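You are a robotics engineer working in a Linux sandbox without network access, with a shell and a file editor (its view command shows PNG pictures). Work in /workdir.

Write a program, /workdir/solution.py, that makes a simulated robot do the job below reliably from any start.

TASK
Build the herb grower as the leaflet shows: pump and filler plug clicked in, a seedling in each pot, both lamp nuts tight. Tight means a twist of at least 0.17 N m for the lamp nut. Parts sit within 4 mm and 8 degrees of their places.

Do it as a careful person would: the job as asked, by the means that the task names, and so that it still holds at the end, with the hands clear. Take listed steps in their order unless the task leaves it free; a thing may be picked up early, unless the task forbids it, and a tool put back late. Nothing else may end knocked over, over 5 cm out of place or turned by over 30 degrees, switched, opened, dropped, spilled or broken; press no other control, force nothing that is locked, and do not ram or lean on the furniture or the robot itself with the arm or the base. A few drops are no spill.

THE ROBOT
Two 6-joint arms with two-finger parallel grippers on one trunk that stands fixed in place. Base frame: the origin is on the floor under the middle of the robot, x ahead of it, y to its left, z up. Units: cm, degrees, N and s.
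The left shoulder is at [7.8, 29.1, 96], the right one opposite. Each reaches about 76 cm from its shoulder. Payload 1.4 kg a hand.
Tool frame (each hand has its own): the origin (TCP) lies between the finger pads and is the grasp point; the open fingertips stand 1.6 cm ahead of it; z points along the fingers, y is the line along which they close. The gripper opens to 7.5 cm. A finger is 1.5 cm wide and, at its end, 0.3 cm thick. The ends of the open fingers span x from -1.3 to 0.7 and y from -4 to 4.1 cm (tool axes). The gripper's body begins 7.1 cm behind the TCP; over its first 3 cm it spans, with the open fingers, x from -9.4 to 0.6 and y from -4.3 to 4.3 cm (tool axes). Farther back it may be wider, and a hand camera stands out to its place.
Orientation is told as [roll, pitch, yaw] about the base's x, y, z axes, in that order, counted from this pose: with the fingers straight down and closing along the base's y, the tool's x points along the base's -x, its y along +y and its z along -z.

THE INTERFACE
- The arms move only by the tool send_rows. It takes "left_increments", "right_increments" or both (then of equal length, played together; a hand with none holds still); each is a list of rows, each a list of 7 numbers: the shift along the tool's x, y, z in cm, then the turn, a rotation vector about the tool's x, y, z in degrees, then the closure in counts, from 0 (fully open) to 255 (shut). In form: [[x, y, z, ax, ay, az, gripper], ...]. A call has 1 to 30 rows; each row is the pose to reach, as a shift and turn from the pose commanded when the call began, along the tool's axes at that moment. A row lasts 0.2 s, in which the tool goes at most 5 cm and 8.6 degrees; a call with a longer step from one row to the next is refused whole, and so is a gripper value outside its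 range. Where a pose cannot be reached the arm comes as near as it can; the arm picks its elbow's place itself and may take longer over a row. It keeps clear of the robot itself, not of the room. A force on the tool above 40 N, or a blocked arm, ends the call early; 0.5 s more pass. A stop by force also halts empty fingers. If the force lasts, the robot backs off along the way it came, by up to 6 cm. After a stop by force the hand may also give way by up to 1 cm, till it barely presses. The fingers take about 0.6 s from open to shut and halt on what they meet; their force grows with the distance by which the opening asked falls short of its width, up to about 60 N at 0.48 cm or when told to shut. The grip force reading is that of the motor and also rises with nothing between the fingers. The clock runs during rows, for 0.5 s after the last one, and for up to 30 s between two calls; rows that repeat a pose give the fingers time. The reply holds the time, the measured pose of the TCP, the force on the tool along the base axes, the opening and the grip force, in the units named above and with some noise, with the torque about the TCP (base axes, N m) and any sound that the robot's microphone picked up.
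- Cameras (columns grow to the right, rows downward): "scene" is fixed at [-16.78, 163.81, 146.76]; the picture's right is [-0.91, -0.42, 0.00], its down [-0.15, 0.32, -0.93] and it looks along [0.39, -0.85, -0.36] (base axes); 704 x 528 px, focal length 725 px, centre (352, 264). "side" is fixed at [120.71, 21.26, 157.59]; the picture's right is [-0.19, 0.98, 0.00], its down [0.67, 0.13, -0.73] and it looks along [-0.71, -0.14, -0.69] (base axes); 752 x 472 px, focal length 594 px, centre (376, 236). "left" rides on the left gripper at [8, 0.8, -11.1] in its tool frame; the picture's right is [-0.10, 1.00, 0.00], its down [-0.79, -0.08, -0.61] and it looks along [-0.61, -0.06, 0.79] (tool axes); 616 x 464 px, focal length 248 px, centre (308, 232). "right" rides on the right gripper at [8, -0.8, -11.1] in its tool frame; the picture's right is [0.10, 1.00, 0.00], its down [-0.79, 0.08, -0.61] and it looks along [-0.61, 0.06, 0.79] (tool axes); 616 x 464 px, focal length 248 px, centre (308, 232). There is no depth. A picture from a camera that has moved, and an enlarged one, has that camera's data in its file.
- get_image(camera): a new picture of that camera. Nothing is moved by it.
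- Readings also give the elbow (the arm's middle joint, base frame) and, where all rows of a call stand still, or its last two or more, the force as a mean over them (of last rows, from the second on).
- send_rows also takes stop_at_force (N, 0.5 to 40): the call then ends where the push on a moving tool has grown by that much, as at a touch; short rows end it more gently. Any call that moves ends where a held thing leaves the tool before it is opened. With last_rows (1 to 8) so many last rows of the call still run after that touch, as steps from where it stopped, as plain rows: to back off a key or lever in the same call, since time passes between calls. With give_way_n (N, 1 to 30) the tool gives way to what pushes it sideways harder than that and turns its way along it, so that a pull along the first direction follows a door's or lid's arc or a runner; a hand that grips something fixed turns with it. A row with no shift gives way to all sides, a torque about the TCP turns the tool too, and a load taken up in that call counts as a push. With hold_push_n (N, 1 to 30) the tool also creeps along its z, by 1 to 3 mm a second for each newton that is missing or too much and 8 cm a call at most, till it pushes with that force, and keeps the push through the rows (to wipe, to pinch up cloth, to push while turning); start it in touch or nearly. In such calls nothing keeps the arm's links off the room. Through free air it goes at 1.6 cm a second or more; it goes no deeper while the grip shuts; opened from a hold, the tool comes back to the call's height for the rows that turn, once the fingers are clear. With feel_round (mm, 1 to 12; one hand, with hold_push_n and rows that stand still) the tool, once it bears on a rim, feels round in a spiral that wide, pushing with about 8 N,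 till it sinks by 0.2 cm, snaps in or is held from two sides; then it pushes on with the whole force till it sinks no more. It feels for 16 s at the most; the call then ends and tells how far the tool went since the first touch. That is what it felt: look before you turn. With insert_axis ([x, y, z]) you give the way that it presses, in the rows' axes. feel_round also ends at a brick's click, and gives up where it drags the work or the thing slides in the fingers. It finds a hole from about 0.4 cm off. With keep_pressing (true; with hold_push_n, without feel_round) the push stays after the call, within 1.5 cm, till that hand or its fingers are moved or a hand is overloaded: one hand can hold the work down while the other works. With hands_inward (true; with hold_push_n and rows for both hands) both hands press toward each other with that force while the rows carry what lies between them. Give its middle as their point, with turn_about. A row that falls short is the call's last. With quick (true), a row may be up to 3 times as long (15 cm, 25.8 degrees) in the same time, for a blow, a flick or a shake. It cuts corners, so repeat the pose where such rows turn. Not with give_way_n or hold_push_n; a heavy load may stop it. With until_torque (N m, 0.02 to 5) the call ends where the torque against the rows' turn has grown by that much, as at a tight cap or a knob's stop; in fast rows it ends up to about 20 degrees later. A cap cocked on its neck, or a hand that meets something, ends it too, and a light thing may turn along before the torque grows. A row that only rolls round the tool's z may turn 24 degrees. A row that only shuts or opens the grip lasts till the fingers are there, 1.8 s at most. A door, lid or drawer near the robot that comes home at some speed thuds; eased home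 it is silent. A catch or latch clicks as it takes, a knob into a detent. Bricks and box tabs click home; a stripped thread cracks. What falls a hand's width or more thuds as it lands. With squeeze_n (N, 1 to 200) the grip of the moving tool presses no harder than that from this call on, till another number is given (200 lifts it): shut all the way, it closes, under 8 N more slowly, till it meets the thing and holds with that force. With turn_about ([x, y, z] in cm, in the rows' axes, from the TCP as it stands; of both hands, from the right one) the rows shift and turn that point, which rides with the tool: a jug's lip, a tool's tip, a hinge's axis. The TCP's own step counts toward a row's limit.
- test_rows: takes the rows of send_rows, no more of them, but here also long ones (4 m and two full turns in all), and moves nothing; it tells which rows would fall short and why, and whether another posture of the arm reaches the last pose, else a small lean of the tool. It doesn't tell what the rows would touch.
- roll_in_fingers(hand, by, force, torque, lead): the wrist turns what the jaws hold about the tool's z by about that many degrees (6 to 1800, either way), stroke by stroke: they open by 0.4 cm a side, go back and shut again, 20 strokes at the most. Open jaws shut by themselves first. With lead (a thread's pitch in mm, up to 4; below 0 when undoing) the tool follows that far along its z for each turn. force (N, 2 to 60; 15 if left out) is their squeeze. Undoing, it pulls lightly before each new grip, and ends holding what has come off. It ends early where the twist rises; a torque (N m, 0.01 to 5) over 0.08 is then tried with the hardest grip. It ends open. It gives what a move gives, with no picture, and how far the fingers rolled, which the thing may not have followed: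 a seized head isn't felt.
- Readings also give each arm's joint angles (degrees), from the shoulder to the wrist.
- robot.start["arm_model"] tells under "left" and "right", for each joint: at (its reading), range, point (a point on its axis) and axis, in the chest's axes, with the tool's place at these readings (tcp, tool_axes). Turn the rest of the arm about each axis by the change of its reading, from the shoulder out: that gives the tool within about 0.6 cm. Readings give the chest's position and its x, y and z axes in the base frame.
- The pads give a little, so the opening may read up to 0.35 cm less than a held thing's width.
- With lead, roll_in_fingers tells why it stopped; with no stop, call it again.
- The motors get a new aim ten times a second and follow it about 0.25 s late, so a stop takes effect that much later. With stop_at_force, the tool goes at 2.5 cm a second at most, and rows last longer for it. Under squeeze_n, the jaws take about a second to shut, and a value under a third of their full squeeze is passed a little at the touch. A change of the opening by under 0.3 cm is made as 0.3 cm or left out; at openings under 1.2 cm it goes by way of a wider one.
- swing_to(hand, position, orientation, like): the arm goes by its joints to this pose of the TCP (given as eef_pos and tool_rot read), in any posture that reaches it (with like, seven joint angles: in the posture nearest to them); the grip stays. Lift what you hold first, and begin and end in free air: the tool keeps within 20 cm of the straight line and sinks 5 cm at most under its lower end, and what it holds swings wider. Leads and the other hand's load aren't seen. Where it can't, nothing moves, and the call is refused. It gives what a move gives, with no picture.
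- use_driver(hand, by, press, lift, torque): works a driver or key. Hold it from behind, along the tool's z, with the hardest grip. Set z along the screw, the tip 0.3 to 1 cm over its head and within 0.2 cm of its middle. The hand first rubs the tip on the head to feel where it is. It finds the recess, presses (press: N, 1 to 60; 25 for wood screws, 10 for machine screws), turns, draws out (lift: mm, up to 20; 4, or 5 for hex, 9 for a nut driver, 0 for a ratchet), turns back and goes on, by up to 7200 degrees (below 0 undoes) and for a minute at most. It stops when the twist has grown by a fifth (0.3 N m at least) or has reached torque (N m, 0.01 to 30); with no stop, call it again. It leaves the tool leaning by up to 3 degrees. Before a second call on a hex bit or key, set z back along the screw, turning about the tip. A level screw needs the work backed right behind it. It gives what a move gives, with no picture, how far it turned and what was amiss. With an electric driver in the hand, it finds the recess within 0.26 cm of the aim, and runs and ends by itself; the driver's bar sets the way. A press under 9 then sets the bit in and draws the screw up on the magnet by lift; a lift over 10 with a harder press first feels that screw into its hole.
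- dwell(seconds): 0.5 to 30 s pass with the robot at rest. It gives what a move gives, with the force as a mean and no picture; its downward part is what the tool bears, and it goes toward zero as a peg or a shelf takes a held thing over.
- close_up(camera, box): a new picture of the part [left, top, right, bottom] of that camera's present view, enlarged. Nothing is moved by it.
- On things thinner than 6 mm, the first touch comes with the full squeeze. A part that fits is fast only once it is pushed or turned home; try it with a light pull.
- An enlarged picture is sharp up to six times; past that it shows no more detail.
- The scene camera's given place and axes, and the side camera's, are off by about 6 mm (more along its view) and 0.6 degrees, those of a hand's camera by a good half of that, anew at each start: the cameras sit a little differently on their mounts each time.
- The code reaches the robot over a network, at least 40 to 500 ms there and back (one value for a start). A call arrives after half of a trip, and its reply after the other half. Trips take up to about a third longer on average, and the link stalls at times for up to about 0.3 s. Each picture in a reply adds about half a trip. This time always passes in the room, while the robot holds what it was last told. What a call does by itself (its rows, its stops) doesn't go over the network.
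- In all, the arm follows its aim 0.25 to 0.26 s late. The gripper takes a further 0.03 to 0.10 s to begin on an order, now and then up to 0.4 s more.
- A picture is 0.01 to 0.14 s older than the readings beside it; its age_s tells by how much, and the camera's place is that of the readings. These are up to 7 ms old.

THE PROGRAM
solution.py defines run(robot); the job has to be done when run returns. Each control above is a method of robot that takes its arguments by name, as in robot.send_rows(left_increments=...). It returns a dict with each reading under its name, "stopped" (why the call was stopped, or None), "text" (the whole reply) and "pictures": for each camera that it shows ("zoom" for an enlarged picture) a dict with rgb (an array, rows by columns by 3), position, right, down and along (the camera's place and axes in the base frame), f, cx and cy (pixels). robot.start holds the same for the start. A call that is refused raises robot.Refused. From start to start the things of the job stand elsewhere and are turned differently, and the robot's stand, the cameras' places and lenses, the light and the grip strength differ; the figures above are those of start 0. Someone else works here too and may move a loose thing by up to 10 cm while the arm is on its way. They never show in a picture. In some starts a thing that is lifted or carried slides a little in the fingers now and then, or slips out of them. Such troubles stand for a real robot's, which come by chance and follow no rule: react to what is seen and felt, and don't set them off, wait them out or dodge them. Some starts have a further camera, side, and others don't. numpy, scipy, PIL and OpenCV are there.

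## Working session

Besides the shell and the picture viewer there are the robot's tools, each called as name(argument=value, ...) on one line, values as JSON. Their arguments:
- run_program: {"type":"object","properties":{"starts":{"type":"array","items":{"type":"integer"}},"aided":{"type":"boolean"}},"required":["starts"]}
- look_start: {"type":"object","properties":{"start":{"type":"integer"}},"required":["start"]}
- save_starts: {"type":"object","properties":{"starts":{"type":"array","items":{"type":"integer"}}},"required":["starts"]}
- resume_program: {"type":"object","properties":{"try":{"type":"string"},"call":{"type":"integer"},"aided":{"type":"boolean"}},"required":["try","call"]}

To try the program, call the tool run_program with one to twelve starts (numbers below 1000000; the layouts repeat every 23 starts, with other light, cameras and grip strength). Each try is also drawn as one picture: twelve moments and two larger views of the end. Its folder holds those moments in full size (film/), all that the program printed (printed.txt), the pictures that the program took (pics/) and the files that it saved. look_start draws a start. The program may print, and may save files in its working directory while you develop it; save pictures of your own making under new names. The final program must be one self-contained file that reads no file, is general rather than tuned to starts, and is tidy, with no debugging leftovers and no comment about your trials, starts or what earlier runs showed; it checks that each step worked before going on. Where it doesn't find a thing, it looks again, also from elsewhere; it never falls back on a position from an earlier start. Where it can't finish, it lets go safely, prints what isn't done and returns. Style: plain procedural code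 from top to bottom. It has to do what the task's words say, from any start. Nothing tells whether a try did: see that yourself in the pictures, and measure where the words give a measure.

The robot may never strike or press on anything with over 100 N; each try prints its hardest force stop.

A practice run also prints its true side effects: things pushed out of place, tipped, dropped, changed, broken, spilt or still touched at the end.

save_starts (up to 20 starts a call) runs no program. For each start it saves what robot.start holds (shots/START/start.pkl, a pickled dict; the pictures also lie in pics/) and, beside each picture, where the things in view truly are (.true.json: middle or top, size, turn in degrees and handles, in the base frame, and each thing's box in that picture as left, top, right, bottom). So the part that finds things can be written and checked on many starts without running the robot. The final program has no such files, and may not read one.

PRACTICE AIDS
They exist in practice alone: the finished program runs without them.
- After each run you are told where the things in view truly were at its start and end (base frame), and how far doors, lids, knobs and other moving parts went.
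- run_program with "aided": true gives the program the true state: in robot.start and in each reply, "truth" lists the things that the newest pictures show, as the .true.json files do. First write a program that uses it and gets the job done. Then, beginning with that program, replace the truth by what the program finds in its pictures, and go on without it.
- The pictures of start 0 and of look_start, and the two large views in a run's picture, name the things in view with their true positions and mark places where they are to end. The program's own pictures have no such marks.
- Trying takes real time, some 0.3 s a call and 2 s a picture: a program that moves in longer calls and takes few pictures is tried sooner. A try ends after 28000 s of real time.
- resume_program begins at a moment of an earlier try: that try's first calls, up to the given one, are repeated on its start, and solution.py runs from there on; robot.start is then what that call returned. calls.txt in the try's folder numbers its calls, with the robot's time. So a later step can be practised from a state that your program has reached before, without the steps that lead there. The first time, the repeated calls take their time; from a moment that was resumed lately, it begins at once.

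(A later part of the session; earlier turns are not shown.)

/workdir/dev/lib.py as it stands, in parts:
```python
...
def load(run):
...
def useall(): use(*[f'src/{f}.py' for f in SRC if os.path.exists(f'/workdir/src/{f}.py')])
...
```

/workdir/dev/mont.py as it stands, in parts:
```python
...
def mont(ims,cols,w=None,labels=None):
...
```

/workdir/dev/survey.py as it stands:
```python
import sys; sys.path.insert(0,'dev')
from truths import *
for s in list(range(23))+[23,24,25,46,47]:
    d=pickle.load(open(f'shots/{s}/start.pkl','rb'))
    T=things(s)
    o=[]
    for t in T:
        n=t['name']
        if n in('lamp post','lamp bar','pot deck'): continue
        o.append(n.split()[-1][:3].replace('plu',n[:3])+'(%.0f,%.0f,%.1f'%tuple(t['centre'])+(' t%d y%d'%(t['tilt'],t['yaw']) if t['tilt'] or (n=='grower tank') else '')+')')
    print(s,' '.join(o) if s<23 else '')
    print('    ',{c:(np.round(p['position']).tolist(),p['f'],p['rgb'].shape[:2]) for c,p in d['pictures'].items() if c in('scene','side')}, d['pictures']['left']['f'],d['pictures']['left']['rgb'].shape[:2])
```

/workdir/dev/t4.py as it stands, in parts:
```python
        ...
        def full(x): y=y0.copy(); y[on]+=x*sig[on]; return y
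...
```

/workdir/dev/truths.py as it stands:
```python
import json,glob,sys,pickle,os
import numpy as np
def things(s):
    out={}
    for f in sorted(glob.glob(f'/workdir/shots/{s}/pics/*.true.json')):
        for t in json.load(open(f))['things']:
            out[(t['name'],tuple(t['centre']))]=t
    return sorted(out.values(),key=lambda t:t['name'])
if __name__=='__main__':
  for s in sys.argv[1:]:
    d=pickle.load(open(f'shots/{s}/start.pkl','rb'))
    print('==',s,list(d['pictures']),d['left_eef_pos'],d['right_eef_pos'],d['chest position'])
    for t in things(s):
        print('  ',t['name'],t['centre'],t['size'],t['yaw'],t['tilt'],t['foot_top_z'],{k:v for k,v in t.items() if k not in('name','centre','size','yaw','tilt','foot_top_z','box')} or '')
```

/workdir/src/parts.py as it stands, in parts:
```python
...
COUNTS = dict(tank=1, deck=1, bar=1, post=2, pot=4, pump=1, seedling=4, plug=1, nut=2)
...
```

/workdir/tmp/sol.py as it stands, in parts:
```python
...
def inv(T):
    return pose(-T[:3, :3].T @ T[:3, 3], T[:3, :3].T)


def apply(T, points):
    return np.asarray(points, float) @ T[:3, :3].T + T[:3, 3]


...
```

```bash
cd /workdir && cat src/see.py src/fit.py src/find.py
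```

```text
# ---------------------------------------------------------------- taking pictures

def project(view, points):
    """Pixel places and depths of points in a view."""
    C = view["eye"]["T"]
    local = (points - C[:3, 3]) @ C[:3, :3]
    depth = np.maximum(local[..., 2], 0.3)
    return view["f"] * local[..., :2] / depth[..., None] + view["centre"], local[..., 2]


def rays_of(view, pixels):
    flat = (pixels - view["centre"]) / view["f"]
    return unit(np.c_[flat, np.ones(len(flat))]) @ view["eye"]["T"][:3, :3].T


def in_picture(view, pixels, depth, border=3):
    return (depth > 2) & np.all((pixels > border) & (pixels < view["size"] - 1 - border), axis=-1)


def sample(image, pixels):
    pixels = pixels.astype(np.float32)
    return cv2.remap(image, pixels[..., 0], pixels[..., 1], cv2.INTER_LINEAR, borderMode=cv2.BORDER_REPLICATE)


def ramp(values, nought, full):
    return np.clip((values - nought) / (full - nought), 0, 1)


def colours_of(rgb):
    """How well balanced pixels suit each of the named colours, from 0 to 1, along a last axis."""
    r, g, b = np.moveaxis(np.log(rgb + np.float32(12)), -1, 0)
    light = (r + g + b) / 3
    leaf = ramp(g - r, 0.05, 0.2) * ramp(g - b, 0.08, 0.25)
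    blue = ramp(b - r, 0.3, 0.6) * ramp(b - g, 0.12, 0.3)
    plain = (1 - leaf) * (1 - blue)
    dark, ruddy = plain * ramp(light, 4.45, 4.0), ramp(r - g, 0.12, 0.26)
    return np.stack([dark * (1 - 0.3 * ruddy),
                     dark * (0.7 + 0.3 * ruddy),
                     leaf * ramp(b - r, -0.5, -0.25),
                     blue,
                     plain * ramp(light, 4.2, 4.7) * ramp(b - r, -0.26, -0.13),
                     plain * ramp(light, 3.8, 4.2) * ramp(b - r, -0.36, -0.16),
                     plain * ramp(light, 3.9, 4.3) * ramp(b - r, -0.13, -0.28),
                     np.ones_like(light)], axis=-1)


def balance(view):
    """Take the camera's brightness and colour cast out of a view."""
    view["balanced"] = cv2.GaussianBlur(view["rgb"] * np.float32(JOB["lenses"][view["camera"]]["gain"]), (0, 0), 0.6)


def covered_by(view, bodies):
    """The part of a picture that these bodies cover, with a rim round it."""
    u, v = np.meshgrid(np.arange(3.5, view["size"][0], 8), np.arange(3.5, view["size"][1], 8))
    who = cast(view["eye"]["T"][:3, 3], rays_of(view, np.c_[u.ravel(), v.ravel()]), bodies)[1].reshape(u.shape)
    return cv2.resize(cv2.dilate((who >= 0).astype(np.uint8), np.ones((3, 3))), tuple(view["size"].tolist())) > 0


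def camera_now(camera):
    """A camera as it stands, without a picture."""
    lens = JOB["lenses"][camera]
    if camera in HANDS:
        return dict(lens, eye=dict(T=ARMS[camera]["T"] @ ARMS[camera]["mount"] @ seat_of(camera), doubt=(0.08, 0.1)))
    return dict(lens, eye=dict(T=lens["T"], doubt=(0.2, 0.06)))


def take(camera, points=None):
    """A view from a camera: the whole picture, or the part round some points, enlarged."""
    view = dict(camera_now(camera), camera=camera)
    if points is None:
        picture = JOB["robot"].get_image(camera=camera)["pictures"][camera]
    else:
        pixels = np.clip(project(view, points)[0], 0, view["size"])
        half = np.clip((np.ptp(pixels, axis=0) / view["size"]).max(), 1 / 6, 1) * view["size"] / 2
        middle = np.clip((pixels.min(0) + pixels.max(0)) / 2, half, view["size"] - half)
        box = np.round(np.r_[middle - half, middle + half]).astype(int).tolist()
        picture = JOB["robot"].close_up(camera=camera, box=box)["pictures"]["zoom"]
    view.update(lens_of(picture), rgb=picture["rgb"], arms=robot_bodies("left") + robot_bodies("right"))
    if camera in HANDS:
        arm = ARMS[camera]
        view.update(q=arm["q"], way=arm["way"], read=camera_read(picture))
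        view["eye"]["T"] = arm["mend"] @ view["read"] @ seat_of(camera)
    view["hidden"] = covered_by(view, view["arms"])
    balance(view)
    return view


# ---------------------------------------------------------------- fitting shapes to pictures

CONTRASTS = np.array([[0.33, 0.7, -0.35], [0.33, -0.7, -0.35], [0.33, 0.0, 0.7]], np.float32)


def outline(body, view, scene):
    """Points on the edges of a body that a view should show, with the colours expected on both sides."""
    origin = view["eye"]["T"][:3, 3]
    eye = apply(inv(body["T"]), origin)
    a, b, left, right = body["shape"]["edges"].transpose(1, 0, 2)
    sees_left, sees_right = ((eye - a) * left).sum(1) > 0, ((eye - a) * right).sum(1) > 0
    shown = (sees_left != sees_right) | (sees_left & ((left * right).sum(1) < 0.5))
    a, b = a[shown], b[shown]
    spacing = np.maximum(4 * np.linalg.norm((a + b) / 2 - eye, axis=1) / view["f"], 0.05 + body["shape"]["radius"] / 80)
    local, which = along_edges(a, b, spacing)
    points = apply(body["T"], local)
    pixels, depth = project(view, points)
    keep = in_picture(view, pixels, depth)
    if keep.sum() < 6:
        return None
    local, points, pixels, depth, which = local[keep], points[keep], pixels[keep], depth[keep], which[keep]
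    tangent = unit(project(view, points + 0.01 * unit(b - a)[which] @ body["T"][:3, :3].T)[0] - pixels)
    normal = tangent[:, ::-1] * [1, -1]
    scale = view["f"] / depth
    aside = np.maximum(1.2, 0.05 * scale)[:, None] * normal
    bodies = [body] + [other for other in scene if other is not body] + view["arms"]
    met, who, colour = [v.reshape(5, -1) for v in
                        cast(origin, rays_of(view, np.vstack([pixels + k * aside for k in (0, -1, 1, -3, 3)])), bodies)]
    distance = np.linalg.norm(points - origin, axis=1)
    covered = (who > 0) & (met < distance - 0.3) & (who >= len(bodies) - len(view["arms"]))
    keep = (met[0] > distance - 0.15) & ~covered.any(0) & (who[1:3] == 0).any(0)
    keep &= (colour[1] != colour[2]) | ~np.isin(colour[1], (BLACK, BROWN))
    if keep.sum() < 6:
        return None
    return dict(body=body, view=view, local=local[keep], pixels=pixels[keep], normal=normal[keep], scale=scale[keep],
                colours=colour[1:3, keep].T, own=(who[1:3, keep] == 0).T)


def search_edges(line, reach):
    """Look across an outline, `reach` cm to either side, for the three likeliest edges at each point."""
    step = np.maximum(0.6, reach * line["scale"] / 14)
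    steps = np.arange(-17, 18)
    across = line["pixels"][:, None] + (step[:, None] * steps)[..., None] * line["normal"][:, None]
    sideways = (line["normal"][:, ::-1] * [1, -1] * np.maximum(1.2, 0.04 * line["scale"])[:, None])[:, None]
    rgb = sum(sample(line["view"]["balanced"], across + k * sideways) for k in (-1, 0, 1)) / 3
    slope = np.linalg.norm((rgb[:, 2:] - rgb[:, :-2]) @ CONTRASTS, axis=2)
    before, here, after = slope[:, 1:-3], slope[:, 2:-2], slope[:, 3:-1]
    place = (steps[3:-3] + np.clip(0.5 * (after - before) / np.maximum(2 * here - before - after, 1e-3), -0.5, 0.5))
    place *= step[:, None]
    score = here ** 2 / (here ** 2 + 12.0 ** 2) * (here >= before) * (here > after) * (here > 4)
    score *= np.abs(place) < (reach * line["scale"] + 2)[:, None]
    suits = np.take_along_axis(colours_of(rgb), line["colours"][:, None], 2)
    score *= (0.15 + 0.85 * suits[:, :-6, 0]) * (0.15 + 0.85 * suits[:, 6:, 1])
    best = np.argsort(-score, axis=1)[:, :3]
    line["found"], line["score"] = np.take_along_axis(place, best, 1), np.take_along_axis(score, best, 1)


def fit(views, loose, scene, reaches=(0.6, 0.25, 0.1), steady=False):
    """Move bodies, and within their doubt the cameras, till the outlines lie on the edges in the pictures.

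    `loose` pairs each body with how far it may be from where it is believed to be: cm and degrees, base axes.
    Each body is given the number of outline points in view and the share of them that found an edge."""
    eyes = list({id(view["eye"]): view["eye"] for view in views}.values())
    things = [body for body, _ in loose] + eyes
    slot = {id(thing): slice(6 * i, 6 * i + 6) for i, thing in enumerate(things)}
    pivots = [body["shape"]["middle"] for body, _ in loose] + [np.zeros(3)] * len(eyes)
    doubts = [doubt for _, doubt in loose] + [(1e-3, 1e-3) if steady else eye["doubt"] for eye in eyes]
    firmness = np.concatenate([np.repeat(doubt, 6 // len(doubt)) for doubt in doubts]) ** -2.0
    moved = np.zeros(len(firmness))
    lines = []
    for reach in reaches:
        lines = [line for view in views for body, _ in loose for line in [outline(body, view, scene)] if line]
        for line in lines:
            search_edges(line, reach)
        for width in np.array([0.7, 0.5, 0.35, 0.25, 0.2]) * reach:
            H, g = np.diag(firmness), -firmness * moved
            for line in lines:
                body, view = line["body"], line["view"]
                C = view["eye"]["T"]
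                points = apply(body["T"], line["local"])
                pixels, depth = project(view, points)
                misses = line["found"] - ((pixels - line["pixels"]) * line["normal"]).sum(1)[:, None]
                trust = line["score"] / (1 + misses ** 2 / (1 + (1.5 * width * line["scale"][:, None]) ** 2)) ** 2
                pick = np.arange(len(trust)), trust.argmax(1)
                noise = np.hypot(0.6, 0.03 * line["scale"])
                line["good"] = (np.abs(misses[pick]) < 2 * noise) & (line["score"][pick] > 0.08)
                weight = trust[pick] / (2 * noise) ** 2
                pull = np.c_[view["f"] * line["normal"], -((pixels - view["centre"]) * line["normal"]).sum(1)]
                pull = pull / np.maximum(depth, 1)[:, None] @ C[:3, :3].T
                J = np.c_[pull, np.radians(np.cross(points - apply(body["T"], body["shape"]["middle"]), pull)),
                          -pull, -np.radians(np.cross(points - C[:3, 3], pull))]
                k = np.r_[slot[id(body)], slot[id(view["eye"])]]
                H[np.ix_(k, k)] += J.T @ (J * weight[:, None])
                g[k] += J.T @ (weight * misses[pick])
            change = np.linalg.solve(H, g)
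            moved += change
            for thing, pivot, step in zip(things, pivots, change.reshape(-1, 6)):
                thing["T"] = shifted(about(apply(thing["T"], pivot), step[3:]) @ thing["T"], step[:3])
    for body, _ in loose:
        good = np.concatenate([line["good"] for line in lines if line["body"] is body] + [[False]])
        body["seen"], body["match"] = len(good) - 1, good.mean()
    return lines


# ---------------------------------------------------------------- finding the parts

LOOK_ALIKES = (("tank",), ("deck",), ("bar",), ("plug",), ("nut",), ("pot", "pump", "seedling"), ("post",))
NUDGES = np.vstack([np.zeros(3), np.eye(3), -np.eye(3)])


def resting(kind, x, y, floor, tilt, yaw):
    """A part with its middle over a place, its axis tilted toward a direction and its lowest point on a floor."""
    form, R = SHAPES[kind], turn([0, 0, yaw]) @ turn([0, tilt, 0])
    middle = R @ form["middle"]
    return dict(kind=kind, shape=form, T=pose([x - middle[0], y - middle[1], floor - (form["points"] @ R[2]).min()], R))


def colour_map(views, z, known):
    """For each cell of the map at a height, how far the views agree on each colour there, leaving out known solids."""
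    total = np.zeros((*MAP_SIZE, OTHER + 1), np.float32)
    for view in views:
        shown = np.float32(~view["hidden"])
        for pixels, depth in (project(view, points) for points in known):
            if depth.max() > 1:
                cv2.fillConvexPoly(shown, cv2.convexHull(np.int32(np.round(pixels[depth > 1]))), 0)
        rgb, weight = from_above(view, view["balanced"], z), from_above(view, cv2.erode(shown, None), z) * sharpness(view, z)
        total[weight > 0.1] += colours_of(rgb[weight > 0.1]) * weight[weight > 0.1, None]
    return total / (total[..., OTHER:] + 0.2)


def likely_places(kind, colours):
    """Places and directions at which a colour map looks most like a part from above."""
    size = int(SHAPES[kind]["radius"] / CELL) + 8
    cells = (np.indices((2 * size + 1,) * 2).reshape(2, -1).T - size) * CELL
    rays = unit(np.c_[cells, np.full(len(cells), -500)])
    best, yaws = np.zeros(MAP_SIZE, np.float32), np.zeros(MAP_SIZE)
    for yaw in range(0, 180, 4) if size > 25 else (0,):
        seen = cast(500 * UP, rays, [resting(kind, 0, 0, 0, RESTS[kind][0], yaw)])[2].reshape(2 * size + 1, -1)
        inside = seen != OTHER
        around = ndimage.binary_dilation(inside, iterations=7) & ~ndimage.binary_dilation(inside, iterations=2)
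        score = sum(cv2.filter2D(colours[..., colour] ** 2, -1, (seen == colour) / inside.sum() - around / around.sum())
                    for colour in np.unique(seen[inside]))
        yaws[score > best] = yaw
        best = np.maximum(best, score)
    peaks = (best == ndimage.maximum_filter(best, 13)) & (best > 0.12) & JOB["on table"]
    return np.c_[MAP[peaks], yaws[peaks]][np.argsort(-best[peaks])]


def best_views(views, point, count=6):
    """The nearest views that show a point."""
    def shows(view):
        pixel, depth = project(view, point)
        return in_picture(view, pixel, depth, 10) and not view["hidden"][int(pixel[1]), int(pixel[0])]
    return sorted(filter(shows, views), key=lambda view: np.linalg.norm(view["eye"]["T"][:3, 3] - point) / view["f"])[:count]


def patches_of(views, point, radius, scene):
    """Bundles of sight lines round a point, with the colours seen and what the known things explain of them."""
    patches = []
    spacing = max(0.3, radius / 25)
    for view in views:
        origin = view["eye"]["T"][:3, 3]
        across = np.linalg.svd([point - origin])[2][1:]
        grid = np.mgrid[-radius:radius:spacing, -radius:radius:spacing].reshape(2, -1).T
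        points = point + grid[np.linalg.norm(grid, axis=1) < radius] @ across
        pixels, depth = project(view, points)
        u, v = np.clip(np.round(pixels), 0, view["size"] - 1).astype(int).T
        keep = in_picture(view, pixels, depth) & ~view["hidden"][v, u]
        rays, suits = unit(points[keep] - origin), colours_of(view["balanced"][v[keep], u[keep]])
        suits[:, OTHER] = 0.5
        depth, _, colour = cast(origin, rays, scene)
        patches.append(dict(origin=origin, rays=rays, suits=suits, depth=depth, area=spacing ** 2 / len(views),
                            explained=suits[np.arange(len(rays)), colour]))
    return patches


def likeness(body, patches):
    """How much more of the patches a body would explain, and how much of them it would cover, in cm2."""
    gain, area = 0.0, 0.0
    for patch in patches:
        depth, _, colour = cast(patch["origin"], patch["rays"], [body])
        k = np.flatnonzero(depth < patch["depth"])
        gain += (patch["suits"][k, colour[k]] - patch["explained"][k]).sum() * patch["area"]
        area += len(k) * patch["area"]
    return gain, area


def identify(views, kinds, x, y, yaw):
    """The part, of one of these kinds, that best explains what the views show at a place."""
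    point = np.array([x, y, JOB["table"] + HEIGHTS[kinds[0]]])
    views = best_views(views, point)
    radius = max(SHAPES[kind]["radius"] for kind in kinds)
    patches = patches_of(views, point, radius + 2, JOB["scene"])
    guesses = [resting(kind, x, y, JOB["table"] + floor, tilt, yaw + spin)
               for kind in kinds for tilt in RESTS[kind] for floor in ((1.6,) if kind == "post" else (0.1, 0.9))
               for spin in (range(0, 360, 30 if radius < 5 else 180) if tilt % 180 else (0,))]
    tried = []
    for guess in sorted(guesses, key=lambda guess: -likeness(guess, patches)[0]):
        if len(tried) < 5 and all(other["kind"] != guess["kind"] or angle(other["T"][:3, 2], guess["T"][:3, 2]) > 40
                                  for other in tried):
            for step in (1.0, 1.0, 0.7, 0.5, 0.3):
                nudged = [shifted(about(middle_of(guess), c * 40 / radius * UP) @ guess["T"], [a, b, 0]) for a, b, c in step * NUDGES]
                guess["T"] = max(nudged, key=lambda T: likeness(dict(guess, T=T), patches)[0])
            fit(views, [(guess, (1.5, 1.5, 0.7, 40 / radius, 40 / radius, 30))], JOB["scene"], (1.0, 0.7, 0.4, 0.25), True)
            guess["gain"], guess["area"] = likeness(guess, patches)
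            tried.append(guess)
    print('     ',round(x),round(y),len(views),*['%s %d g%.1f s%.2f m%.2f|'%(g['kind'],angle(g['T'][:3,2],UP),g['gain'],g['gain']/(g['area']+.01),g['match']) for g in sorted(tried,key=lambda guess: -guess["gain"] * (0.3 + guess["match"]))[:3]])  # DEV
    return max(tried, key=lambda guess: guess["gain"] * (0.3 + guess["match"]))


def of_kind(*kinds):
    return [body for body in JOB["scene"] if body["kind"] in kinds]


def missing(kinds):
    return [kind for kind in kinds for _ in range(COUNTS[kind] - len(of_kind(kind)))]


def find_parts(views):
    """Add to the scene those missing parts that the views show, the plainest first."""
    for kinds, least in itertools.product(LOOK_ALIKES, (0.72, 0.6, 0.45)):
        if not missing(kinds):
            continue
        known = [apply(body["T"], body["shape"]["skin"]) for body in of_kind(*COUNTS, "board")]
        places = likely_places(kinds[0], colour_map(views, JOB["table"] + HEIGHTS[kinds[0]], known))
        for x, y, yaw in places[:len(missing(kinds)) + 3]:
            body = missing(kinds) and identify(views, sorted(set(missing(kinds))), x, y, yaw)
            if body and body["match"] > least and body["gain"] > 0.3 + 0.3 * body["area"]:
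                JOB["scene"].append(body)


def forget(body):
    JOB["scene"] = [other for other in JOB["scene"] if other is not body]
```

```bash
cd /workdir && cat src/calib.py src/survey.py src/ground.py
```

```text
# ---------------------------------------------------------------- learning the arms' faults from pictures of the room

def landmarks(view):
    """Describe the distinct spots of a picture that aren't on the robot."""
    grey = cv2.cvtColor(view["rgb"], cv2.COLOR_RGB2GRAY)
    spots, marks = cv2.SIFT_create(2000, contrastThreshold=0.015).detectAndCompute(grey, (~view["hidden"]).astype(np.uint8))
    if len(spots) < 2:
        return np.zeros((2, 2)), np.zeros((2, 128), np.float32)
    flat = (np.array([spot.pt for spot in spots]) - 0.25 - view["centre"]) / view["f"]
    return flat, np.sqrt(marks / marks.sum(1, keepdims=True))


def tracks(views, spots, slack):
    """Spots that several views share: each sighting's view, the spot's number and its place in the picture plane."""
    first = np.cumsum([0] + [len(flat) for flat, _ in spots])
    rays = [unit(np.c_[flat, np.ones(len(flat))]) @ view["eye"]["T"][:3, :3].T for view, (flat, _) in zip(views, spots)]
    links = []
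    for i, j in itertools.combinations(range(len(views)), 2):
        likeness = spots[i][1] @ spots[j][1].T
        a, b = np.arange(len(likeness)), likeness.argmax(1)
        best = likeness[a, b]
        keep = best >= likeness.max(0)[b]
        likeness[a, b] = 0
        keep &= 1 - best < 0.65 * (1 - likeness.max(1))
        base = views[j]["eye"]["T"][:3, 3] - views[i]["eye"]["T"][:3, 3]
        keep &= np.abs((unit(np.cross(base, rays[i])) * rays[j][b]).sum(1)) < slack
        a, b = a[keep], b[keep]
        if slack > 0.02:
            agree = cv2.findEssentialMat(spots[i][0][a], spots[j][0][b], np.eye(3), cv2.RANSAC, 0.99, 0.004, 100)[1] \
                if len(a) >= 14 else None
            if agree is None or agree.sum() < 13:
                continue
            a, b = a[agree.ravel() > 0], b[agree.ravel() > 0]
        links.append(np.c_[a + first[i], b + first[j]])
    links = np.vstack(links).T
    graph = sparse.coo_matrix((np.ones(links.shape[1]), tuple(links)), shape=(first[-1], first[-1]))
    seen = np.repeat(np.arange(len(views)), np.diff(first)), connected_components(graph, directed=False)[1]
    return sift_tracks((*seen, np.vstack([flat for flat, _ in spots])), np.ones(first[-1], bool))


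def sift_tracks(sightings, keep):
    where, which, flat = sightings
    pairs = np.unique(np.c_[which, where][keep], axis=0)
    keep = keep & (np.bincount(pairs[:, 0], minlength=which.max() + 1)[which] >= 3)
    return where[keep], np.unique(which[keep], return_inverse=True)[1], flat[keep]


def sum_by(which, values):
    total = np.zeros((which.max() + 1, *values.shape[1:]))
    np.add.at(total, which, values)
    return total


def cross_rays(cameras, sightings):
    """The points where the sight lines of each spot meet, and by what angle each line misses."""
    where, which, flat = sightings
    origins = cameras[where, :3, 3]
    rays = unit(np.einsum("nij,nj->ni", cameras[where, :3, :3], np.c_[flat, np.ones(len(flat))]))
    misses = np.ones(len(rays))
    for _ in range(4):
        M = (np.eye(3) - rays[:, :, None] * rays[:, None]) / (misses[:, None, None] + 0.01)
        points = np.linalg.solve(sum_by(which, M) + 1e-9 * np.eye(3), sum_by(which, M @ origins[..., None]))[..., 0]
        misses = np.linalg.norm(unit(points[which] - origins) - rays, axis=1)
    return points, misses


def place_cameras(views, jitter):
    """Set the views' cameras by the arms' faults. Gives them, and how they move with the faults and the jitter."""
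    size = len(USUAL_FAULTS)
    effects = np.zeros((len(views), 6, 2 * size + jitter.size))
    for i, view in enumerate(views):
        hand, first = view["camera"], size * HANDS.index(view["camera"])
        errors, changes = joint_errors(hand, view["q"], view["way"])
        T, places, axes = chain(hand, view["q"] + errors + jitter[i])
        C = view["eye"]["T"] = T @ inv(chain(hand, view["q"])[0]) @ view["read"] @ seat_of(hand)
        turns = np.c_[np.radians(np.cross(axes, C[:3, 3] - places)), axes].T
        effects[i, :, first:first + size] = turns @ changes
        effects[i, :, first:first + size][:, SEAT] = np.kron(np.eye(2), C[:3, :3])
        effects[i, :, 2 * size + 6 * i:2 * size + 6 * i + 6] = turns
    return np.array([view["eye"]["T"] for view in views]), effects.reshape(6 * len(views), -1)


def adjust(views, sightings, jitter, widths):
    """Bundle adjustment of the arms' faults. Gives the spots whose place came out surely."""
    where, which, flat = sightings
    surprise = np.diag(1 / FAULT_DOUBT)
    surprise[TRIM, ZEROS] = -TRIM_PER_ZERO / FAULT_DOUBT[TRIM, None]
    firmness = block_diag(surprise.T @ surprise, surprise.T @ surprise, np.eye(jitter.size) / 0.08 ** 2)
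    points = None
    for width in np.array(widths) / views[0]["f"]:
        cameras, effects = place_cameras(views, jitter)
        if points is None or width > 0.005:
            points = cross_rays(cameras, sightings)[0]
        R, offset = cameras[where, :3, :3], points[which] - cameras[where, :3, 3]
        local = np.einsum("nji,nj->ni", R, offset)
        depth = np.maximum(local[:, 2:], 3)
        misses = flat - local[:, :2] / depth
        trust = (local[:, 2] > 3) / (1 + (misses ** 2).sum(1) / width ** 2)
        weight = (trust / (0.6 * width))[:, None]
        pull = (R[:, :, :2].transpose(0, 2, 1) - (local[:, :2] / depth)[..., None] * R[:, None, :, 2]) * (weight / depth)[..., None]
        swing = -np.concatenate([pull, np.radians(np.cross(offset[:, None], pull))], axis=2)
        rows = np.arange(len(flat) + 1)
        by_point = sparse.bsr_matrix((pull, which, rows)).tocsr()
        by_camera = sparse.bsr_matrix((swing, where, rows), shape=(2 * len(flat), 6 * len(views))).tocsr()
        spread = np.linalg.inv(sum_by(which, pull.transpose(0, 2, 1) @ pull) + 1e-6 * np.eye(3))
        loose = sparse.bsr_matrix((spread, np.arange(len(points)), np.arange(len(points) + 1))).tocsr()
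        shared, wanted = by_camera.T @ by_point, (misses * weight).ravel()
        H = effects.T @ (by_camera.T @ by_camera - shared @ loose @ shared.T).toarray() @ effects
        g = effects.T @ (by_camera.T @ wanted - shared @ (loose @ (by_point.T @ wanted)))
        unusual = np.concatenate([ARMS[hand]["faults"] - USUAL_FAULTS for hand in HANDS] + [jitter.ravel()])
        change = np.linalg.solve(H + firmness, g - firmness @ unusual)
        for hand, step in zip(HANDS, change[:-jitter.size].reshape(2, -1)):
            ARMS[hand]["faults"] += step
        jitter += change[-jitter.size:].reshape(-1, 6)
        points += (loose @ (by_point.T @ wanted - shared.T @ (effects @ change))).reshape(-1, 3)
    return points[(np.trace(spread, axis1=1, axis2=2) < 0.5 ** 2) & (np.bincount(which, trust > 0.4) >= 3)]


def calibrate(views):
    """Learn the arms' faults. Gives points on the surfaces around."""
    spots = [landmarks(view) for view in views]
    jitter = np.zeros((len(views), 6))
    for slack, widths in ((0.25, (30, 20, 20, 10, 10, 5, 5, 3, 2, 1, 1)), (0.008, (2, 1, 0.7, 0.7, 0.7))):
        sightings = tracks(views, spots, slack)
        misses = cross_rays(place_cameras(views, jitter)[0], sightings)[1]
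        points = adjust(views, sift_tracks(sightings, misses < 1.5 * slack), jitter, widths)
        print('   sightings',len(misses),np.bincount(sightings[0]).min(),'median miss px',round(np.median(misses)*247,2),'jit',jitter.std(0),len(points))  # DEV
    return points


# ---------------------------------------------------------------- a first look round

# Poses of the left hand, high above any table: x, y, z, heading, tilt and lean. The right hand mirrors them.
SURVEY = ((46, 11, 93, 15, 60, -30), (37, 12, 93, 35, 20, -35), (40, 11, 95, 35, -10, -15), (51, 30, 93, 95, 15, -5),
          (45, 37, 94, 90, 60, -5), (30, 60, 95, 60, 45, 0), (20, 54, 95, 70, 0, 10), (23, 59, 102, 15, -5, 25),
          (27, 66, 107, -35, 0, 35), (35, 64, 94, -15, 30, -5), (39, 58, 92, -35, 60, 25), (32, 40, 92, -45, 50, -10),
          (52, 22, 93, -70, 65, 40), (54, 21, 109, -95, -15, 40), (48, 26, 98, -5, 25, 0))


def survey():
    """Views of the table and the room from many poses of both hands."""
    views = []
    for x, y, z, heading, tilt, lean in SURVEY:
        goals = {hand: joints_for(hand, pose([x, y * s, z], tool_turn(heading * s, tilt, lean * s))) for hand, s in SIDE.items()}
        send({hand: commands_for(hand, by_joints(hand, ARMS[hand]["true"], q) + [q]) for hand, q in goals.items()})
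        views += [take(hand) for hand in HANDS]
    return views


# ---------------------------------------------------------------- the table

WOOD_RGB, MAT_RGB = np.array([193.0, 161.0, 108.0]), np.array([145.0, 133.0, 101.0])
CELL = 0.3
MAP_CORNER, MAP_SIZE = np.array([-15.0, -96.0]), (370, 640)
MAP = np.stack(np.indices(MAP_SIZE), axis=2) * CELL + MAP_CORNER


def from_above(view, image, z):
    """A picture laid onto the map of the level plane at a height."""
    lens = np.array([[view["f"], 0, view["centre"][0]], [0, view["f"], view["centre"][1]], [0, 0, 1]])
    H = lens @ inv(view["eye"]["T"])[:3] @ np.array([[0, CELL, MAP_CORNER[0]], [CELL, 0, MAP_CORNER[1]], [0, 0, z], [0, 0, 1]])
    return cv2.warpPerspective(image, H, MAP_SIZE[::-1], flags=cv2.INTER_LINEAR | cv2.WARP_INVERSE_MAP)


def sharpness(view, z):
    """How well a view would show each cell of the map, from 0 to 1."""
    C = view["eye"]["T"]
    depth = (MAP - C[:2, 3]) @ C[:2, 2] + (z - C[2, 3]) * C[2, 2]
    return np.float32((depth > 5) / np.maximum(7 * depth / view["f"], 1) ** 2)


def relief(views, heights):
    """For each cell of the map: the height at which the views agree best about the grain there, and how well."""
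    grains, weights = [], []
    for view in views:
        weights.append(from_above(view, np.float32(~view["hidden"]), np.mean(heights)) * sharpness(view, np.mean(heights)))
        grey = np.log(view["rgb"].mean(2, dtype=np.float32) + 8)
        grain = cv2.GaussianBlur(grey, (0, 0), 0.9) - cv2.GaussianBlur(grey, (0, 0), 3)
        grains.append(grain / np.sqrt(cv2.GaussianBlur(grain ** 2, (0, 0), 3) + 1e-5) * ~view["hidden"])
    best, level = np.zeros(MAP_SIZE, np.float32), np.zeros(MAP_SIZE)
    for z in heights:
        laid = [from_above(view, grain, z) * weight for view, grain, weight in zip(views, grains, weights)]
        agreement = cv2.blur(sum(laid) ** 2 - sum(one ** 2 for one in laid), (9, 9))
        level[agreement > best] = z
        best = np.maximum(best, agreement)
    return level, best / (cv2.blur(sum(weights) ** 2 - sum(weight ** 2 for weight in weights), (9, 9)) + 2)


def main_plane(points, thickness, suits):
    """The plane that most points lie in, among those whose upward normal suits: a point, that normal and the points."""
    chance = np.random.default_rng(0)
    best = np.zeros(len(points), bool)
    for a, b, c in points[chance.integers(len(points), size=(3000, 3))]:
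        normal = unit(np.cross(b - a, c - a))
        if normal @ normal > 0.5 and suits(normal * np.sign(normal[2])):
            best = max(best, np.abs((points - a) @ normal) < thickness, key=np.count_nonzero)
    for _ in range(4):
        middle = points[best].mean(0)
        normal = np.linalg.svd(points[best] - middle, full_matrices=False)[2][2]
        best = np.abs((points - middle) @ normal) < thickness
    return middle, normal * np.sign(normal[2]), points[best]


def crowded(points, radius, count):
    return points[KDTree(points).query_ball_point(points, radius, return_length=True) > count]


def find_table(views, points):
    """Find the table top by its grain."""
    near = points[(np.linalg.norm(points[:, :2], axis=1) < 100) & (points[:, 2] > 50), 2]
    lowest = min(z for z in near if np.mean(np.abs(near - z) < 1.5) > 0.05)
    level, agreement = relief(views, lowest + np.arange(-4.5, 3.5, 0.2))
    grained = np.dstack([MAP, level])[::3, ::3][agreement[::3, ::3] > 0.3]
    middle, _, top = main_plane(grained, 0.2, lambda normal: normal[2] > 0.999)
    JOB.update(table=middle[2], wood=crowded(top, 6, 30))
    rim = cv2.boxPoints(cv2.minAreaRect(np.float32(JOB["wood"][:, :2])))
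    table = dict(kind="table", shape=shape(solid([(x, y, middle[2] - d) for x, y in rim for d in (0, 3)], WOOD)), T=pose())
    JOB["on table"] = off_by([table], middle[2]) < 4
    return table


def find_board(points, table):
    """The board that holds the leaflet: the largest steep face over the table, with what stands behind it."""
    over = clearances(points * [1, 1, 0] + JOB["table"] * UP, [table]) < 1
    middle, normal, face = main_plane(points[over & (points[:, 2] > JOB["table"] + 3)], 0.3, lambda normal: normal[2] < 0.8)
    along = unit(np.cross(UP, normal))
    rising = np.cross(normal, along) / np.cross(normal, along)[2]
    ends = (face - middle) @ along
    corners = np.array([middle + end * along + (z - middle[2]) * rising
                        for end in (ends.min() - 2.5, ends.max() + 2.5) for z in (JOB["table"], face[:, 2].max() + 4)])
    JOB["square"] = np.array([along, np.cross(UP, along), UP]).T
    return dict(kind="board", shape=shape(solid(np.vstack([corners, corners - 15 * normal * [1, 1, 0]]), WHITE)), T=pose())


def find_slab(views, kind, half_x, half_y, low, high, warmer, allowed):
    """A slab that lies square to the board, found by being warmer or cooler in colour than what is round it."""
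    total, weights = np.zeros(MAP_SIZE, np.float32), 1e-3
    for view in views:
        rgb = from_above(view, view["balanced"], high)
        weight = from_above(view, np.float32(~view["hidden"]), high) * sharpness(view, high) ** 2
        total += np.clip(np.log((rgb[..., 0] + 12) / (rgb[..., 1] + 12)), 0.06, 0.25) * weight
        weights += weight
    size = int((half_x + half_y) / CELL) + 5
    cells = (np.stack(np.indices((2 * size + 1,) * 2), axis=2) - size) * CELL @ JOB["square"][:2, :2]
    outside = (np.abs(cells) - [half_x, half_y]).max(2)
    inner, outer = (outside > -0.8) & (outside < 0), (outside > 0) & (outside < 0.8)
    score = cv2.filter2D(total / weights, -1, warmer * (inner / inner.sum() - outer / outer.sum())) * allowed
    x, y = MAP.reshape(-1, 2)[score.argmax()]
    return dict(kind=kind, shape=shape(solid(block(half_x, half_y, low, high), WOOD)), T=pose([x, y, 0], JOB["square"]))


def off_by(bodies, z, most=5.0):
    """For each cell of the map at a height, the distance to some bodies."""
    return clearances(np.dstack([MAP, np.full(MAP_SIZE, z)]).reshape(-1, 3), bodies, most).reshape(MAP_SIZE)


def find_fittings(views):
    """The mat, and on it the seedlings' rack and the two sticks that the posts lie on."""
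    top = JOB["mat"] = JOB["table"] + 0.9
    found = [find_slab(views, "mat", 42, 16, top - 3, top, -1, JOB["on table"])]
    inside = ndimage.binary_erosion(off_by(found, top - 0.5) < 0, iterations=10)
    learn_gains(views, np.c_[MAP[inside], np.full(inside.sum(), top)][::7], MAT_RGB, 50)
    found.append(find_slab(views, "rack", 11.2, 2.3, top - 1, top + 1.5, 1, inside))
    for _ in range(2):
        found.append(find_slab(views, "stick", 5.6, 0.45, top - 1, top + 0.8, 1, inside & (off_by(found[1:], top) > 2.5)))
    return found


def learn_gains(views, points, colour, percentile):
    """Set each camera's gains so that a surface has its known colour."""
    for camera in {view["camera"] for view in views}:
        seen = [colour[None]]
        for view in (view for view in views if view["camera"] == camera):
            pixels, depth = project(view, points)
            u, v = pixels[in_picture(view, pixels, depth)].astype(int).T
            rgb = view["rgb"][v, u]
            seen.append(rgb[~view["hidden"][v, u] & (rgb[:, 0] > 1.1 * rgb[:, 2] + 8)])
        JOB["lenses"][camera]["gain"] = colour / np.percentile(np.vstack(seen), percentile, axis=0)
        print('   gain',camera,JOB["lenses"][camera]["gain"])  # DEV
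    for view in views:
        balance(view)
```

```bash
cd /workdir && cat dev/lib.py dev/wrap.py dev/build.sh dev/s3.py dev/t16.py dev/t17.py dev/mont.py; ls runs
```

```text
import sys,json,glob,pickle,os
sys.path.insert(0,'/workdir/src'); sys.path.insert(0,'/workdir/dev')
from kin import *
from mont import mont
np.set_printoptions(precision=2,suppress=True,linewidth=200)
def load(run):
    run=glob.glob(f'/workdir/runs/{run:03d}_*')[0] if isinstance(run,int) else run
    L=pickle.load(open(run+'/log.pkl','rb'))
    fs=[f for f in sorted(glob.glob(run+'/pics/*.png')) if not os.path.basename(f).startswith('000')]
    P=[l for l in L if l['pics']]
    assert len(fs)==len(P),(len(fs),len(P))
    out=[]
    for f,l in zip(fs,P):
        p=dict(list(l['pics'].values())[0]); p['file']=f; p['cam']=l['kw']['camera']; p['read']=l['read']; p['truth']=l['truth']; p['n']=l['n'];p['cmd']=l['cmd']
        p['C']=pose(p['position'],Rotation.from_matrix(np.array([p['right'],p['down'],p['along']]).T).as_matrix())
        out.append(p)
    return L,out
def proj(p,X,C=None):
    c=apply(inv(p['C'] if C is None else C),X)
    return np.stack([p['f']*c[...,0]/c[...,2]+p['cx']-0.5,p['f']*c[...,1]/c[...,2]+p['cy']-0.5],-1)
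def rectify(p,T,ur,vr,s=20,C=None,gamma=1,grid=1,im=None):
    u,v=np.meshgrid(np.arange(ur[0],ur[1],1/s),np.arange(vr[0],vr[1],1/s))
    uv=proj(p,apply(T,np.stack([u,v,u*0],-1)),C).astype(np.float32)
    if im is None: im=cv2.imread(p['file'])
    o=cv2.remap(im,uv[...,0],uv[...,1],cv2.INTER_CUBIC)
    o=(255*(o/255.)**gamma).astype(np.uint8)
    g=o.copy()
    if grid:
      for a in np.arange(np.ceil(ur[0]/grid)*grid,ur[1],grid):
        x=int(round((a-ur[0])*s)); cv2.line(g,(x,0),(x,9999),(0,0,255) if abs(a)<1e-6 else (255,255,0),1); cv2.putText(o,'%g'%a,(x+1,10),0,0.33,(0,0,255),1)
      for a in np.arange(np.ceil(vr[0]/grid)*grid,vr[1],grid):
        y=int(round((a-vr[0])*s)); cv2.line(g,(0,y),(9999,y),(0,0,255) if abs(a)<1e-6 else (255,255,0),1); cv2.putText(o,'%g'%a,(1,y-1),0,0.33,(0,0,255),1)
    return cv2.addWeighted(o,0.72,g,0.28,0)
def use(*fs):
    import __main__
    for f in fs: exec(compile(open('/workdir/'+f).read(),f,'exec'),__main__.__dict__)
def toview(p,eye=None):
    return dict(lab=cv2.cvtColor(cv2.GaussianBlur(cv2.imread(p['file']),(0,0),0.7),cv2.COLOR_BGR2Lab),f=p['f'],centre=np.array([p['cx'],p['cy']])-0.5,eye=eye or dict(T=p['C'].copy(),doubt=(1,1)),arms=[],p=p)
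def draw(view,lines,s=1,project=None):
    import __main__
    im=cv2.resize(cv2.cvtColor(view['lab'],cv2.COLOR_Lab2BGR),None,fx=s,fy=s,interpolation=cv2.INTER_CUBIC)
    for l in lines:
        if l['view'] is view:
            px=(__main__.project(view,apply(l['body']['T'],l['local']))[0]+0.5)*s-0.5
            for q,g in zip(px,l.get('good',np.ones(len(px)))): cv2.circle(im,(int(q[0]*16),int(q[1]*16)),10,(255,255,0) if g else (0,0,255),-1,cv2.LINE_AA,4)
    return im
import time
SRC=['kin','geo','hand','parts','arms','see','fit','calib','survey','ground','find','plan','skills','job']
def useall(): use(*[f'src/{f}.py' for f in SRC if os.path.exists(f'/workdir/src/{f}.py')])
class Done(Exception): pass
class Replay:
    class Refused(Exception): pass
    def __init__(s,run):
        s.run=run; s.start,s.log=pickle.load(open(run+'/log.pkl','rb')); s.i=0; s.k=0
        s.fs=[f for f in sorted(glob.glob(run+'/pics/*.png')) if not os.path.basename(f).startswith('000_')]
    def __getattr__(s,name):
        def f(**kw):
            if s.i>=len(s.log): raise Done('end of log')
            n,k,r=s.log[s.i]; s.i+=1
            if n!=name or k.get('camera')!=kw.get('camera'): raise Done(f'diverged at {s.i}: {n} vs {name}')
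            r=dict(r,pictures={c:dict(p) for c,p in r['pictures'].items()})
            for p in r['pictures'].values(): p['rgb']=cv2.imread(s.fs[s.k])[...,::-1].copy(); s.k+=1
            return r
        return f
def loadcal(s):
    import __main__ as m
    V,F,X,J,A,truth=pickle.load(open(f'/workdir/tmp/cal{s}.pkl','rb')); m.JOB.clear(); m.JOB.update(J); m.ARMS.update(A)
    B=m.robot_bodies('left')+m.robot_bodies('right')
    for v in V+F: v['arms']=[dict(b,T=T) for b,T in zip(B,v['arms'])]
    return V,F,X,truth

def overlay(view,bodies,scene=None,s=1):
    import __main__ as m
    im=cv2.resize(view['rgb'][...,::-1].copy(),None,fx=s,fy=s,interpolation=cv2.INTER_CUBIC)
    for b in bodies:
        l=m.outline(b,view,scene or bodies)
        if l:
            for q in (l['pixels']+0.5)*s-0.5: cv2.circle(im,(int(q[0]*16),int(q[1]*16)),10,(255,255,0),-1,cv2.LINE_AA,4)
    return im
NAMES={'grower tank':'tank','pot deck':'deck','grow pot':'pot','seedling plug':'seedling','lamp post':'post','lamp bar':'bar','water pump':'pump','filler plug':'plug','lamp nut':'nut'}
def tcentre(b):
    return apply(b['T'],[0,0,3.35] if b['kind']=='seedling' else b['shape']['middle'])
def compare(scene,truth):
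    tank=[b for b in scene if b['kind']=='tank'][0]; tt=[t for t in truth if t['name']=='grower tank'][0]
    off=np.array(tt['centre'])-tcentre(tank); pairs=[]
    for t in truth:
        c=[b for b in scene if b['kind']==NAMES.get(t['name'])]
        b=min(c,key=lambda b:np.linalg.norm(tcentre(b)+off-t['centre'])) if c else None
        if b is None or np.linalg.norm(tcentre(b)+off-t['centre'])>3: print('  MISSING',t['name'],t['centre'],t['tilt']); continue
        tilt=angle(b['T'][:3,2],UP)
        if abs(tilt-t['tilt'])>12: print('  TILT',t['name'],t['centre'],t['tilt'],round(tilt))
        pairs.append((b,t))
    return pairs

import pickle, time, sys, os, traceback
np.set_printoptions(precision=2, suppress=True, linewidth=200)
DEV = dict(log=[], n=0, t0=time.time())
def _strip(r):
    return {**{k: v for k, v in r.items() if k != 'arm_model'}, 'pictures': {c: {k: v for k, v in p.items() if k != 'rgb'} for c, p in r['pictures'].items()}}
class _Proxy:
    def __init__(s, robot): s.r = robot; s.start = robot.start; s.Refused = robot.Refused
    def __getattr__(s, name):
        def f(**kw):
            try: r = getattr(s.r, name)(**kw)
            except s.Refused as e:
                print('REFUSED', name, e); raise
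            DEV['n'] += 1; DEV['log'].append((name, kw, _strip(r)))
            if r.get('truth'): DEV['truth'] = r['truth']
            extra = [l for l in r['text'].split('\n') if not l.startswith(('time', 'left_', 'right_', 'chest', 'taken', 'left joints', 'right joints'))]
            if extra and name == 'send_rows': print('    #%d' % DEV['n'], ' | '.join(extra)[:260])
            return r
        return f
def say(*a): print('[%d %.0fs]' % (DEV['n'], JOB['reply']['time']), *[round(float(x), 2) if isinstance(x, float) else x for x in a], flush=True)
def keep(tag=''):
    if not DEV.get('replay'): pickle.dump(({k: v for k, v in JOB.items() if k not in ('robot', 'reply', 'views')}, ARMS), open('state_%d.pkl' % DEV['n'], 'wb'))
    say('kept', tag)
def restore(robot, run, n):
    import glob
    J, A = pickle.load(open(glob.glob('/workdir/runs/%03d_*/state_%d.pkl' % (run, n))[0], 'rb'))
    JOB.clear(); JOB.update(J, robot=robot); ARMS.update(A); note(robot.start); DEV['n'] = n
_run = run
def run(robot):
    DEV.update(log=[], n=0, t0=time.time(), truth=robot.start.get('truth'))
    try: _run(_Proxy(robot))
    finally:
        print('real %.0f s, cpu %.0f s' % (time.time() - DEV['t0'], time.process_time()))
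        if not DEV.get('replay'): pickle.dump((robot.start, DEV['log']), open('log.pkl', 'wb'))
#!/bin/bash
# usage: build.sh [dev file replacing job's run]
cd /workdir; : > tmp/sol.py
for f in kin geo hand parts arms see fit calib survey ground find plan skills job; do [ -f src/$f.py ] && cat src/$f.py >> tmp/sol.py; done
if [ "$1" = final ]; then grep -v '# DEV$' tmp/sol.py > solution.py; else cat tmp/sol.py "$@" dev/wrap.py > solution.py; fi
python -m py_compile solution.py; wc -l solution.py

def run(robot):
    begin(robot)
    V=get_to_know()
    V+=[take(c) for c in JOB['lenses'] if c not in HANDS]
    for h in HANDS: park(h)
    keep()
    print({k:len(of_kind(k)) for k in COUNTS if len(of_kind(k))!=COUNTS[k]})
# offline: re-run detection on a logged run, save scene
from lib import *
useall()
def views_of(run):
    R=Replay(run); begin(R); V=[]
    while R.i<len(R.log) and len(V)<44:
        n,k,r=R.log[R.i]
        if n=='send_rows':
            old={h:ARMS[h]['q'] for h in HANDS}
            for h in HANDS: ARMS[h]['way']=np.clip(ARMS[h]['way']+(joints_read(h,r)-old[h])/0.4,-1,1)
            ask('send_rows',**k)
        else: V.append(take(k['camera']))
    return R,[v for v in V if v['camera'] in HANDS]
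if __name__=='__main__':
  for run in sys.argv[1:]:
    R,V=views_of('runs/'+run); find_ground(V); t=time.time(); find_parts(V); print('start',run,round(time.time()-t),missing(COUNTS)); compare(JOB['scene'],R.start['truth'])
# offline: plan whole job on truth layouts
from lib import *
useall()
def truth_scene(s,rng):
    st=pickle.load(open(f'shots/{s}/start.pkl','rb'))
    class R: start=st
    begin(R); things={}
    for f in glob.glob(f'shots/{s}/pics/*.true.json'):
        for t in json.load(open(f))['things']: things[t['name'],tuple(t['centre'])]=t
    tk=[t for t in things.values() if t['name']=='grower tank'][0]; F=pose(tk['centre'][:2]+[0],turn([0,0,tk['yaw']]))
    JOB.update(table=74,mat=74.9,square=F[:3,:3])
    def slab(k,hx,hy,lo,hi,x,y): JOB['scene'].append(dict(kind=k,shape=shape(solid(block(hx,hy,lo,hi),WOOD)),T=F@pose([x,y,0])))
    slab('table',60,35,71,74,0,14); slab('mat',42,16,72,74.9,0,3); slab('rack',11.2,2.3,74,76.4,29.4,-6.4); slab('stick',5.6,.45,74,75.7,30.6,2.6); slab('stick',5.6,.45,74,75.7,30.6,12.2)
    JOB['scene'].append(dict(kind='board',shape=shape(solid([(x,20+h*.577+d,74+h) for x in(-23,23) for h in (0,30) for d in (0,13)],WHITE)),T=F))
    for t in things.values():
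        k=NAMES.get(t['name'])
        if not k: continue
        yaw=t['yaw'] if k in('tank','deck','bar') else t['yaw']+90 if k=='post' else rng.uniform(0,360)
        tilt=t['tilt'] if t['tilt']>50 else 0
        loc=apply(inv(F),t['centre']); floor=74.9 if abs(loc[0])<42.8 and abs(loc[1]-3)<16.8 else 74
        JOB['scene'].append(resting(k,*t['centre'][:2],75.7 if k=='post' else floor,tilt,yaw))
if __name__=='__main__':
  import io,contextlib
  for s in sys.argv[2:]:
    truth_scene(s,np.random.default_rng(int(s))); tank=of_kind('tank')[0]['T']; out=[]
    for kind,x,z in [('pump',0,.4),('deck',0,5.3),('plug',0,7.77)]+[('pot',x,3.15) for x in POT_HOLES[::-1]]+[('seedling',x,3.45) for x in POT_HOLES]+[('post',x,2) for x in SOCKETS]+[('bar',0,16.95)]+[('nut',x,18.23) for x in SOCKETS]:
        L=sorted([b for b in of_kind(kind) if not b.get('done')],key=lambda b:apply(inv(tank),middle_of(b))[1])
        if not L: continue
        b=L[0]; seat=tank@pose([x,0,z]); t=time.time(); f=io.StringIO()
        with contextlib.redirect_stdout(f):
            p=plan_moves(b,seat,[])
            if not p or p[3]>26: p=plan_moves(b,seat,free_rests(b))
        if sys.argv[1]=='v': print(f.getvalue(),end='')
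        out.append('%s %s(%.0fs)'%(kind[:4],'NONE' if not p else '%s%.0f'%(p[0][0],p[3]),time.time()-t)); b.update(T=seat,done=True)
    print(s,*out,flush=True)
import sys,cv2,numpy as np
def mont(ims,cols,w=None,labels=None):
    if w is None: w=ims[0].shape[1]
    h=int(ims[0].shape[0]*w/ims[0].shape[1])
    ims=[cv2.resize(i,(w,h),interpolation=cv2.INTER_AREA if i.shape[1]>w else cv2.INTER_CUBIC) for i in ims]
    if labels:
        for i,l in zip(ims,labels):
            cv2.putText(i,str(l),(3,13),0,0.45,(0,0,0),3);cv2.putText(i,str(l),(3,13),0,0.45,(0,255,255),1)
    while len(ims)%cols: ims.append(ims[0]*0)
    return np.vstack([np.hstack(ims[i:i+cols]) for i in range(0,len(ims),cols)])
if __name__=='__main__':
    out,cols,w=sys.argv[1],int(sys.argv[2]),int(sys.argv[3])
    fs=sys.argv[4:]
    cv2.imwrite(out,mont([cv2.imread(f) for f in fs],cols,w,[f.replace('runs/','').replace('shots/','').replace('pics/','').replace('.png','') for f in fs]))
003_start1
004_start0
005_start0
006_start0
007_start0
007_start1
007_start2
007_start3
008_start0
009_start0
010_start2
011_start0
011_start12
011_start14
011_start16
011_start17
011_start19
011_start20
011_start21
011_start3
011_start4
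011_start5
011_start8
012_start16
012_start17
012_start3
012_start4
013_start0
013_start12
013_start3
013_start5
```

View /workdir/start0/pics/000_side.png

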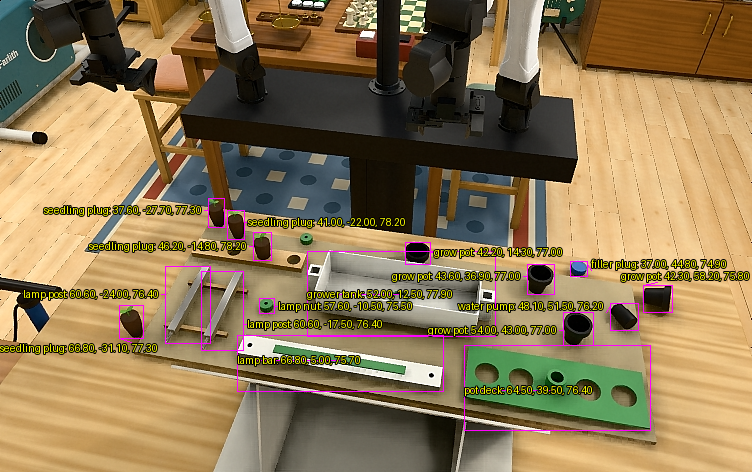

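```bash
cd /workdir && cat > dev/t18.py <<'EOF'
from lib import *
useall()
ims=[]
for f in sorted(glob.glob('runs/013_*/state_*.pkl')):
    J,A=pickle.load(open(f,'rb'))
    im=np.full((440,760,3),255,np.uint8)
    P=lambda p:(int(380-4*p[1]),int(400-4*p[0]))
    for p in J['wood']: cv2.circle(im,P(p),1,(120,170,220),-1)
    for b in J['scene']:
        h=cv2.convexHull(np.int32([P(p) for p in apply(b['T'],b['shape']['points'])]))
        cv2.polylines(im,[h],True,(0,0,0) if b['kind'] in COUNTS else (0,0,255))
    ims.append(im)
    tank=[b for b in J['scene'] if b['kind']=='tank'][0]['T']; t=[b for b in J['scene'] if b['kind']=='table'][0]
    print(f,apply(inv(tank),t['shape']['points'][::2])[:,:2].round(1).tolist())
cv2.imwrite('tmp/g.png',mont(ims,2))
EOF
rm -f tmp/g.png; OMP_NUM_THREADS=1 python dev/t18.py
```

```text
runs/013_start0/state_78.pkl [[59.7, 18.5], [-60.9, 18.3], [-60.7, -43.8], [59.9, -43.5]]
runs/013_start12/state_78.pkl [[-61.2, 20.1], [-61.1, -43.8], [60.4, -43.6], [60.3, 20.3]]
runs/013_start3/state_78.pkl [[60.6, 20.1], [-61.0, 19.0], [-60.5, -38.8], [61.1, -37.7]]
runs/013_start5/state_77.pkl [[59.5, 17.0], [-60.1, 20.0], [-61.8, -43.2], [57.8, -46.3]]
```

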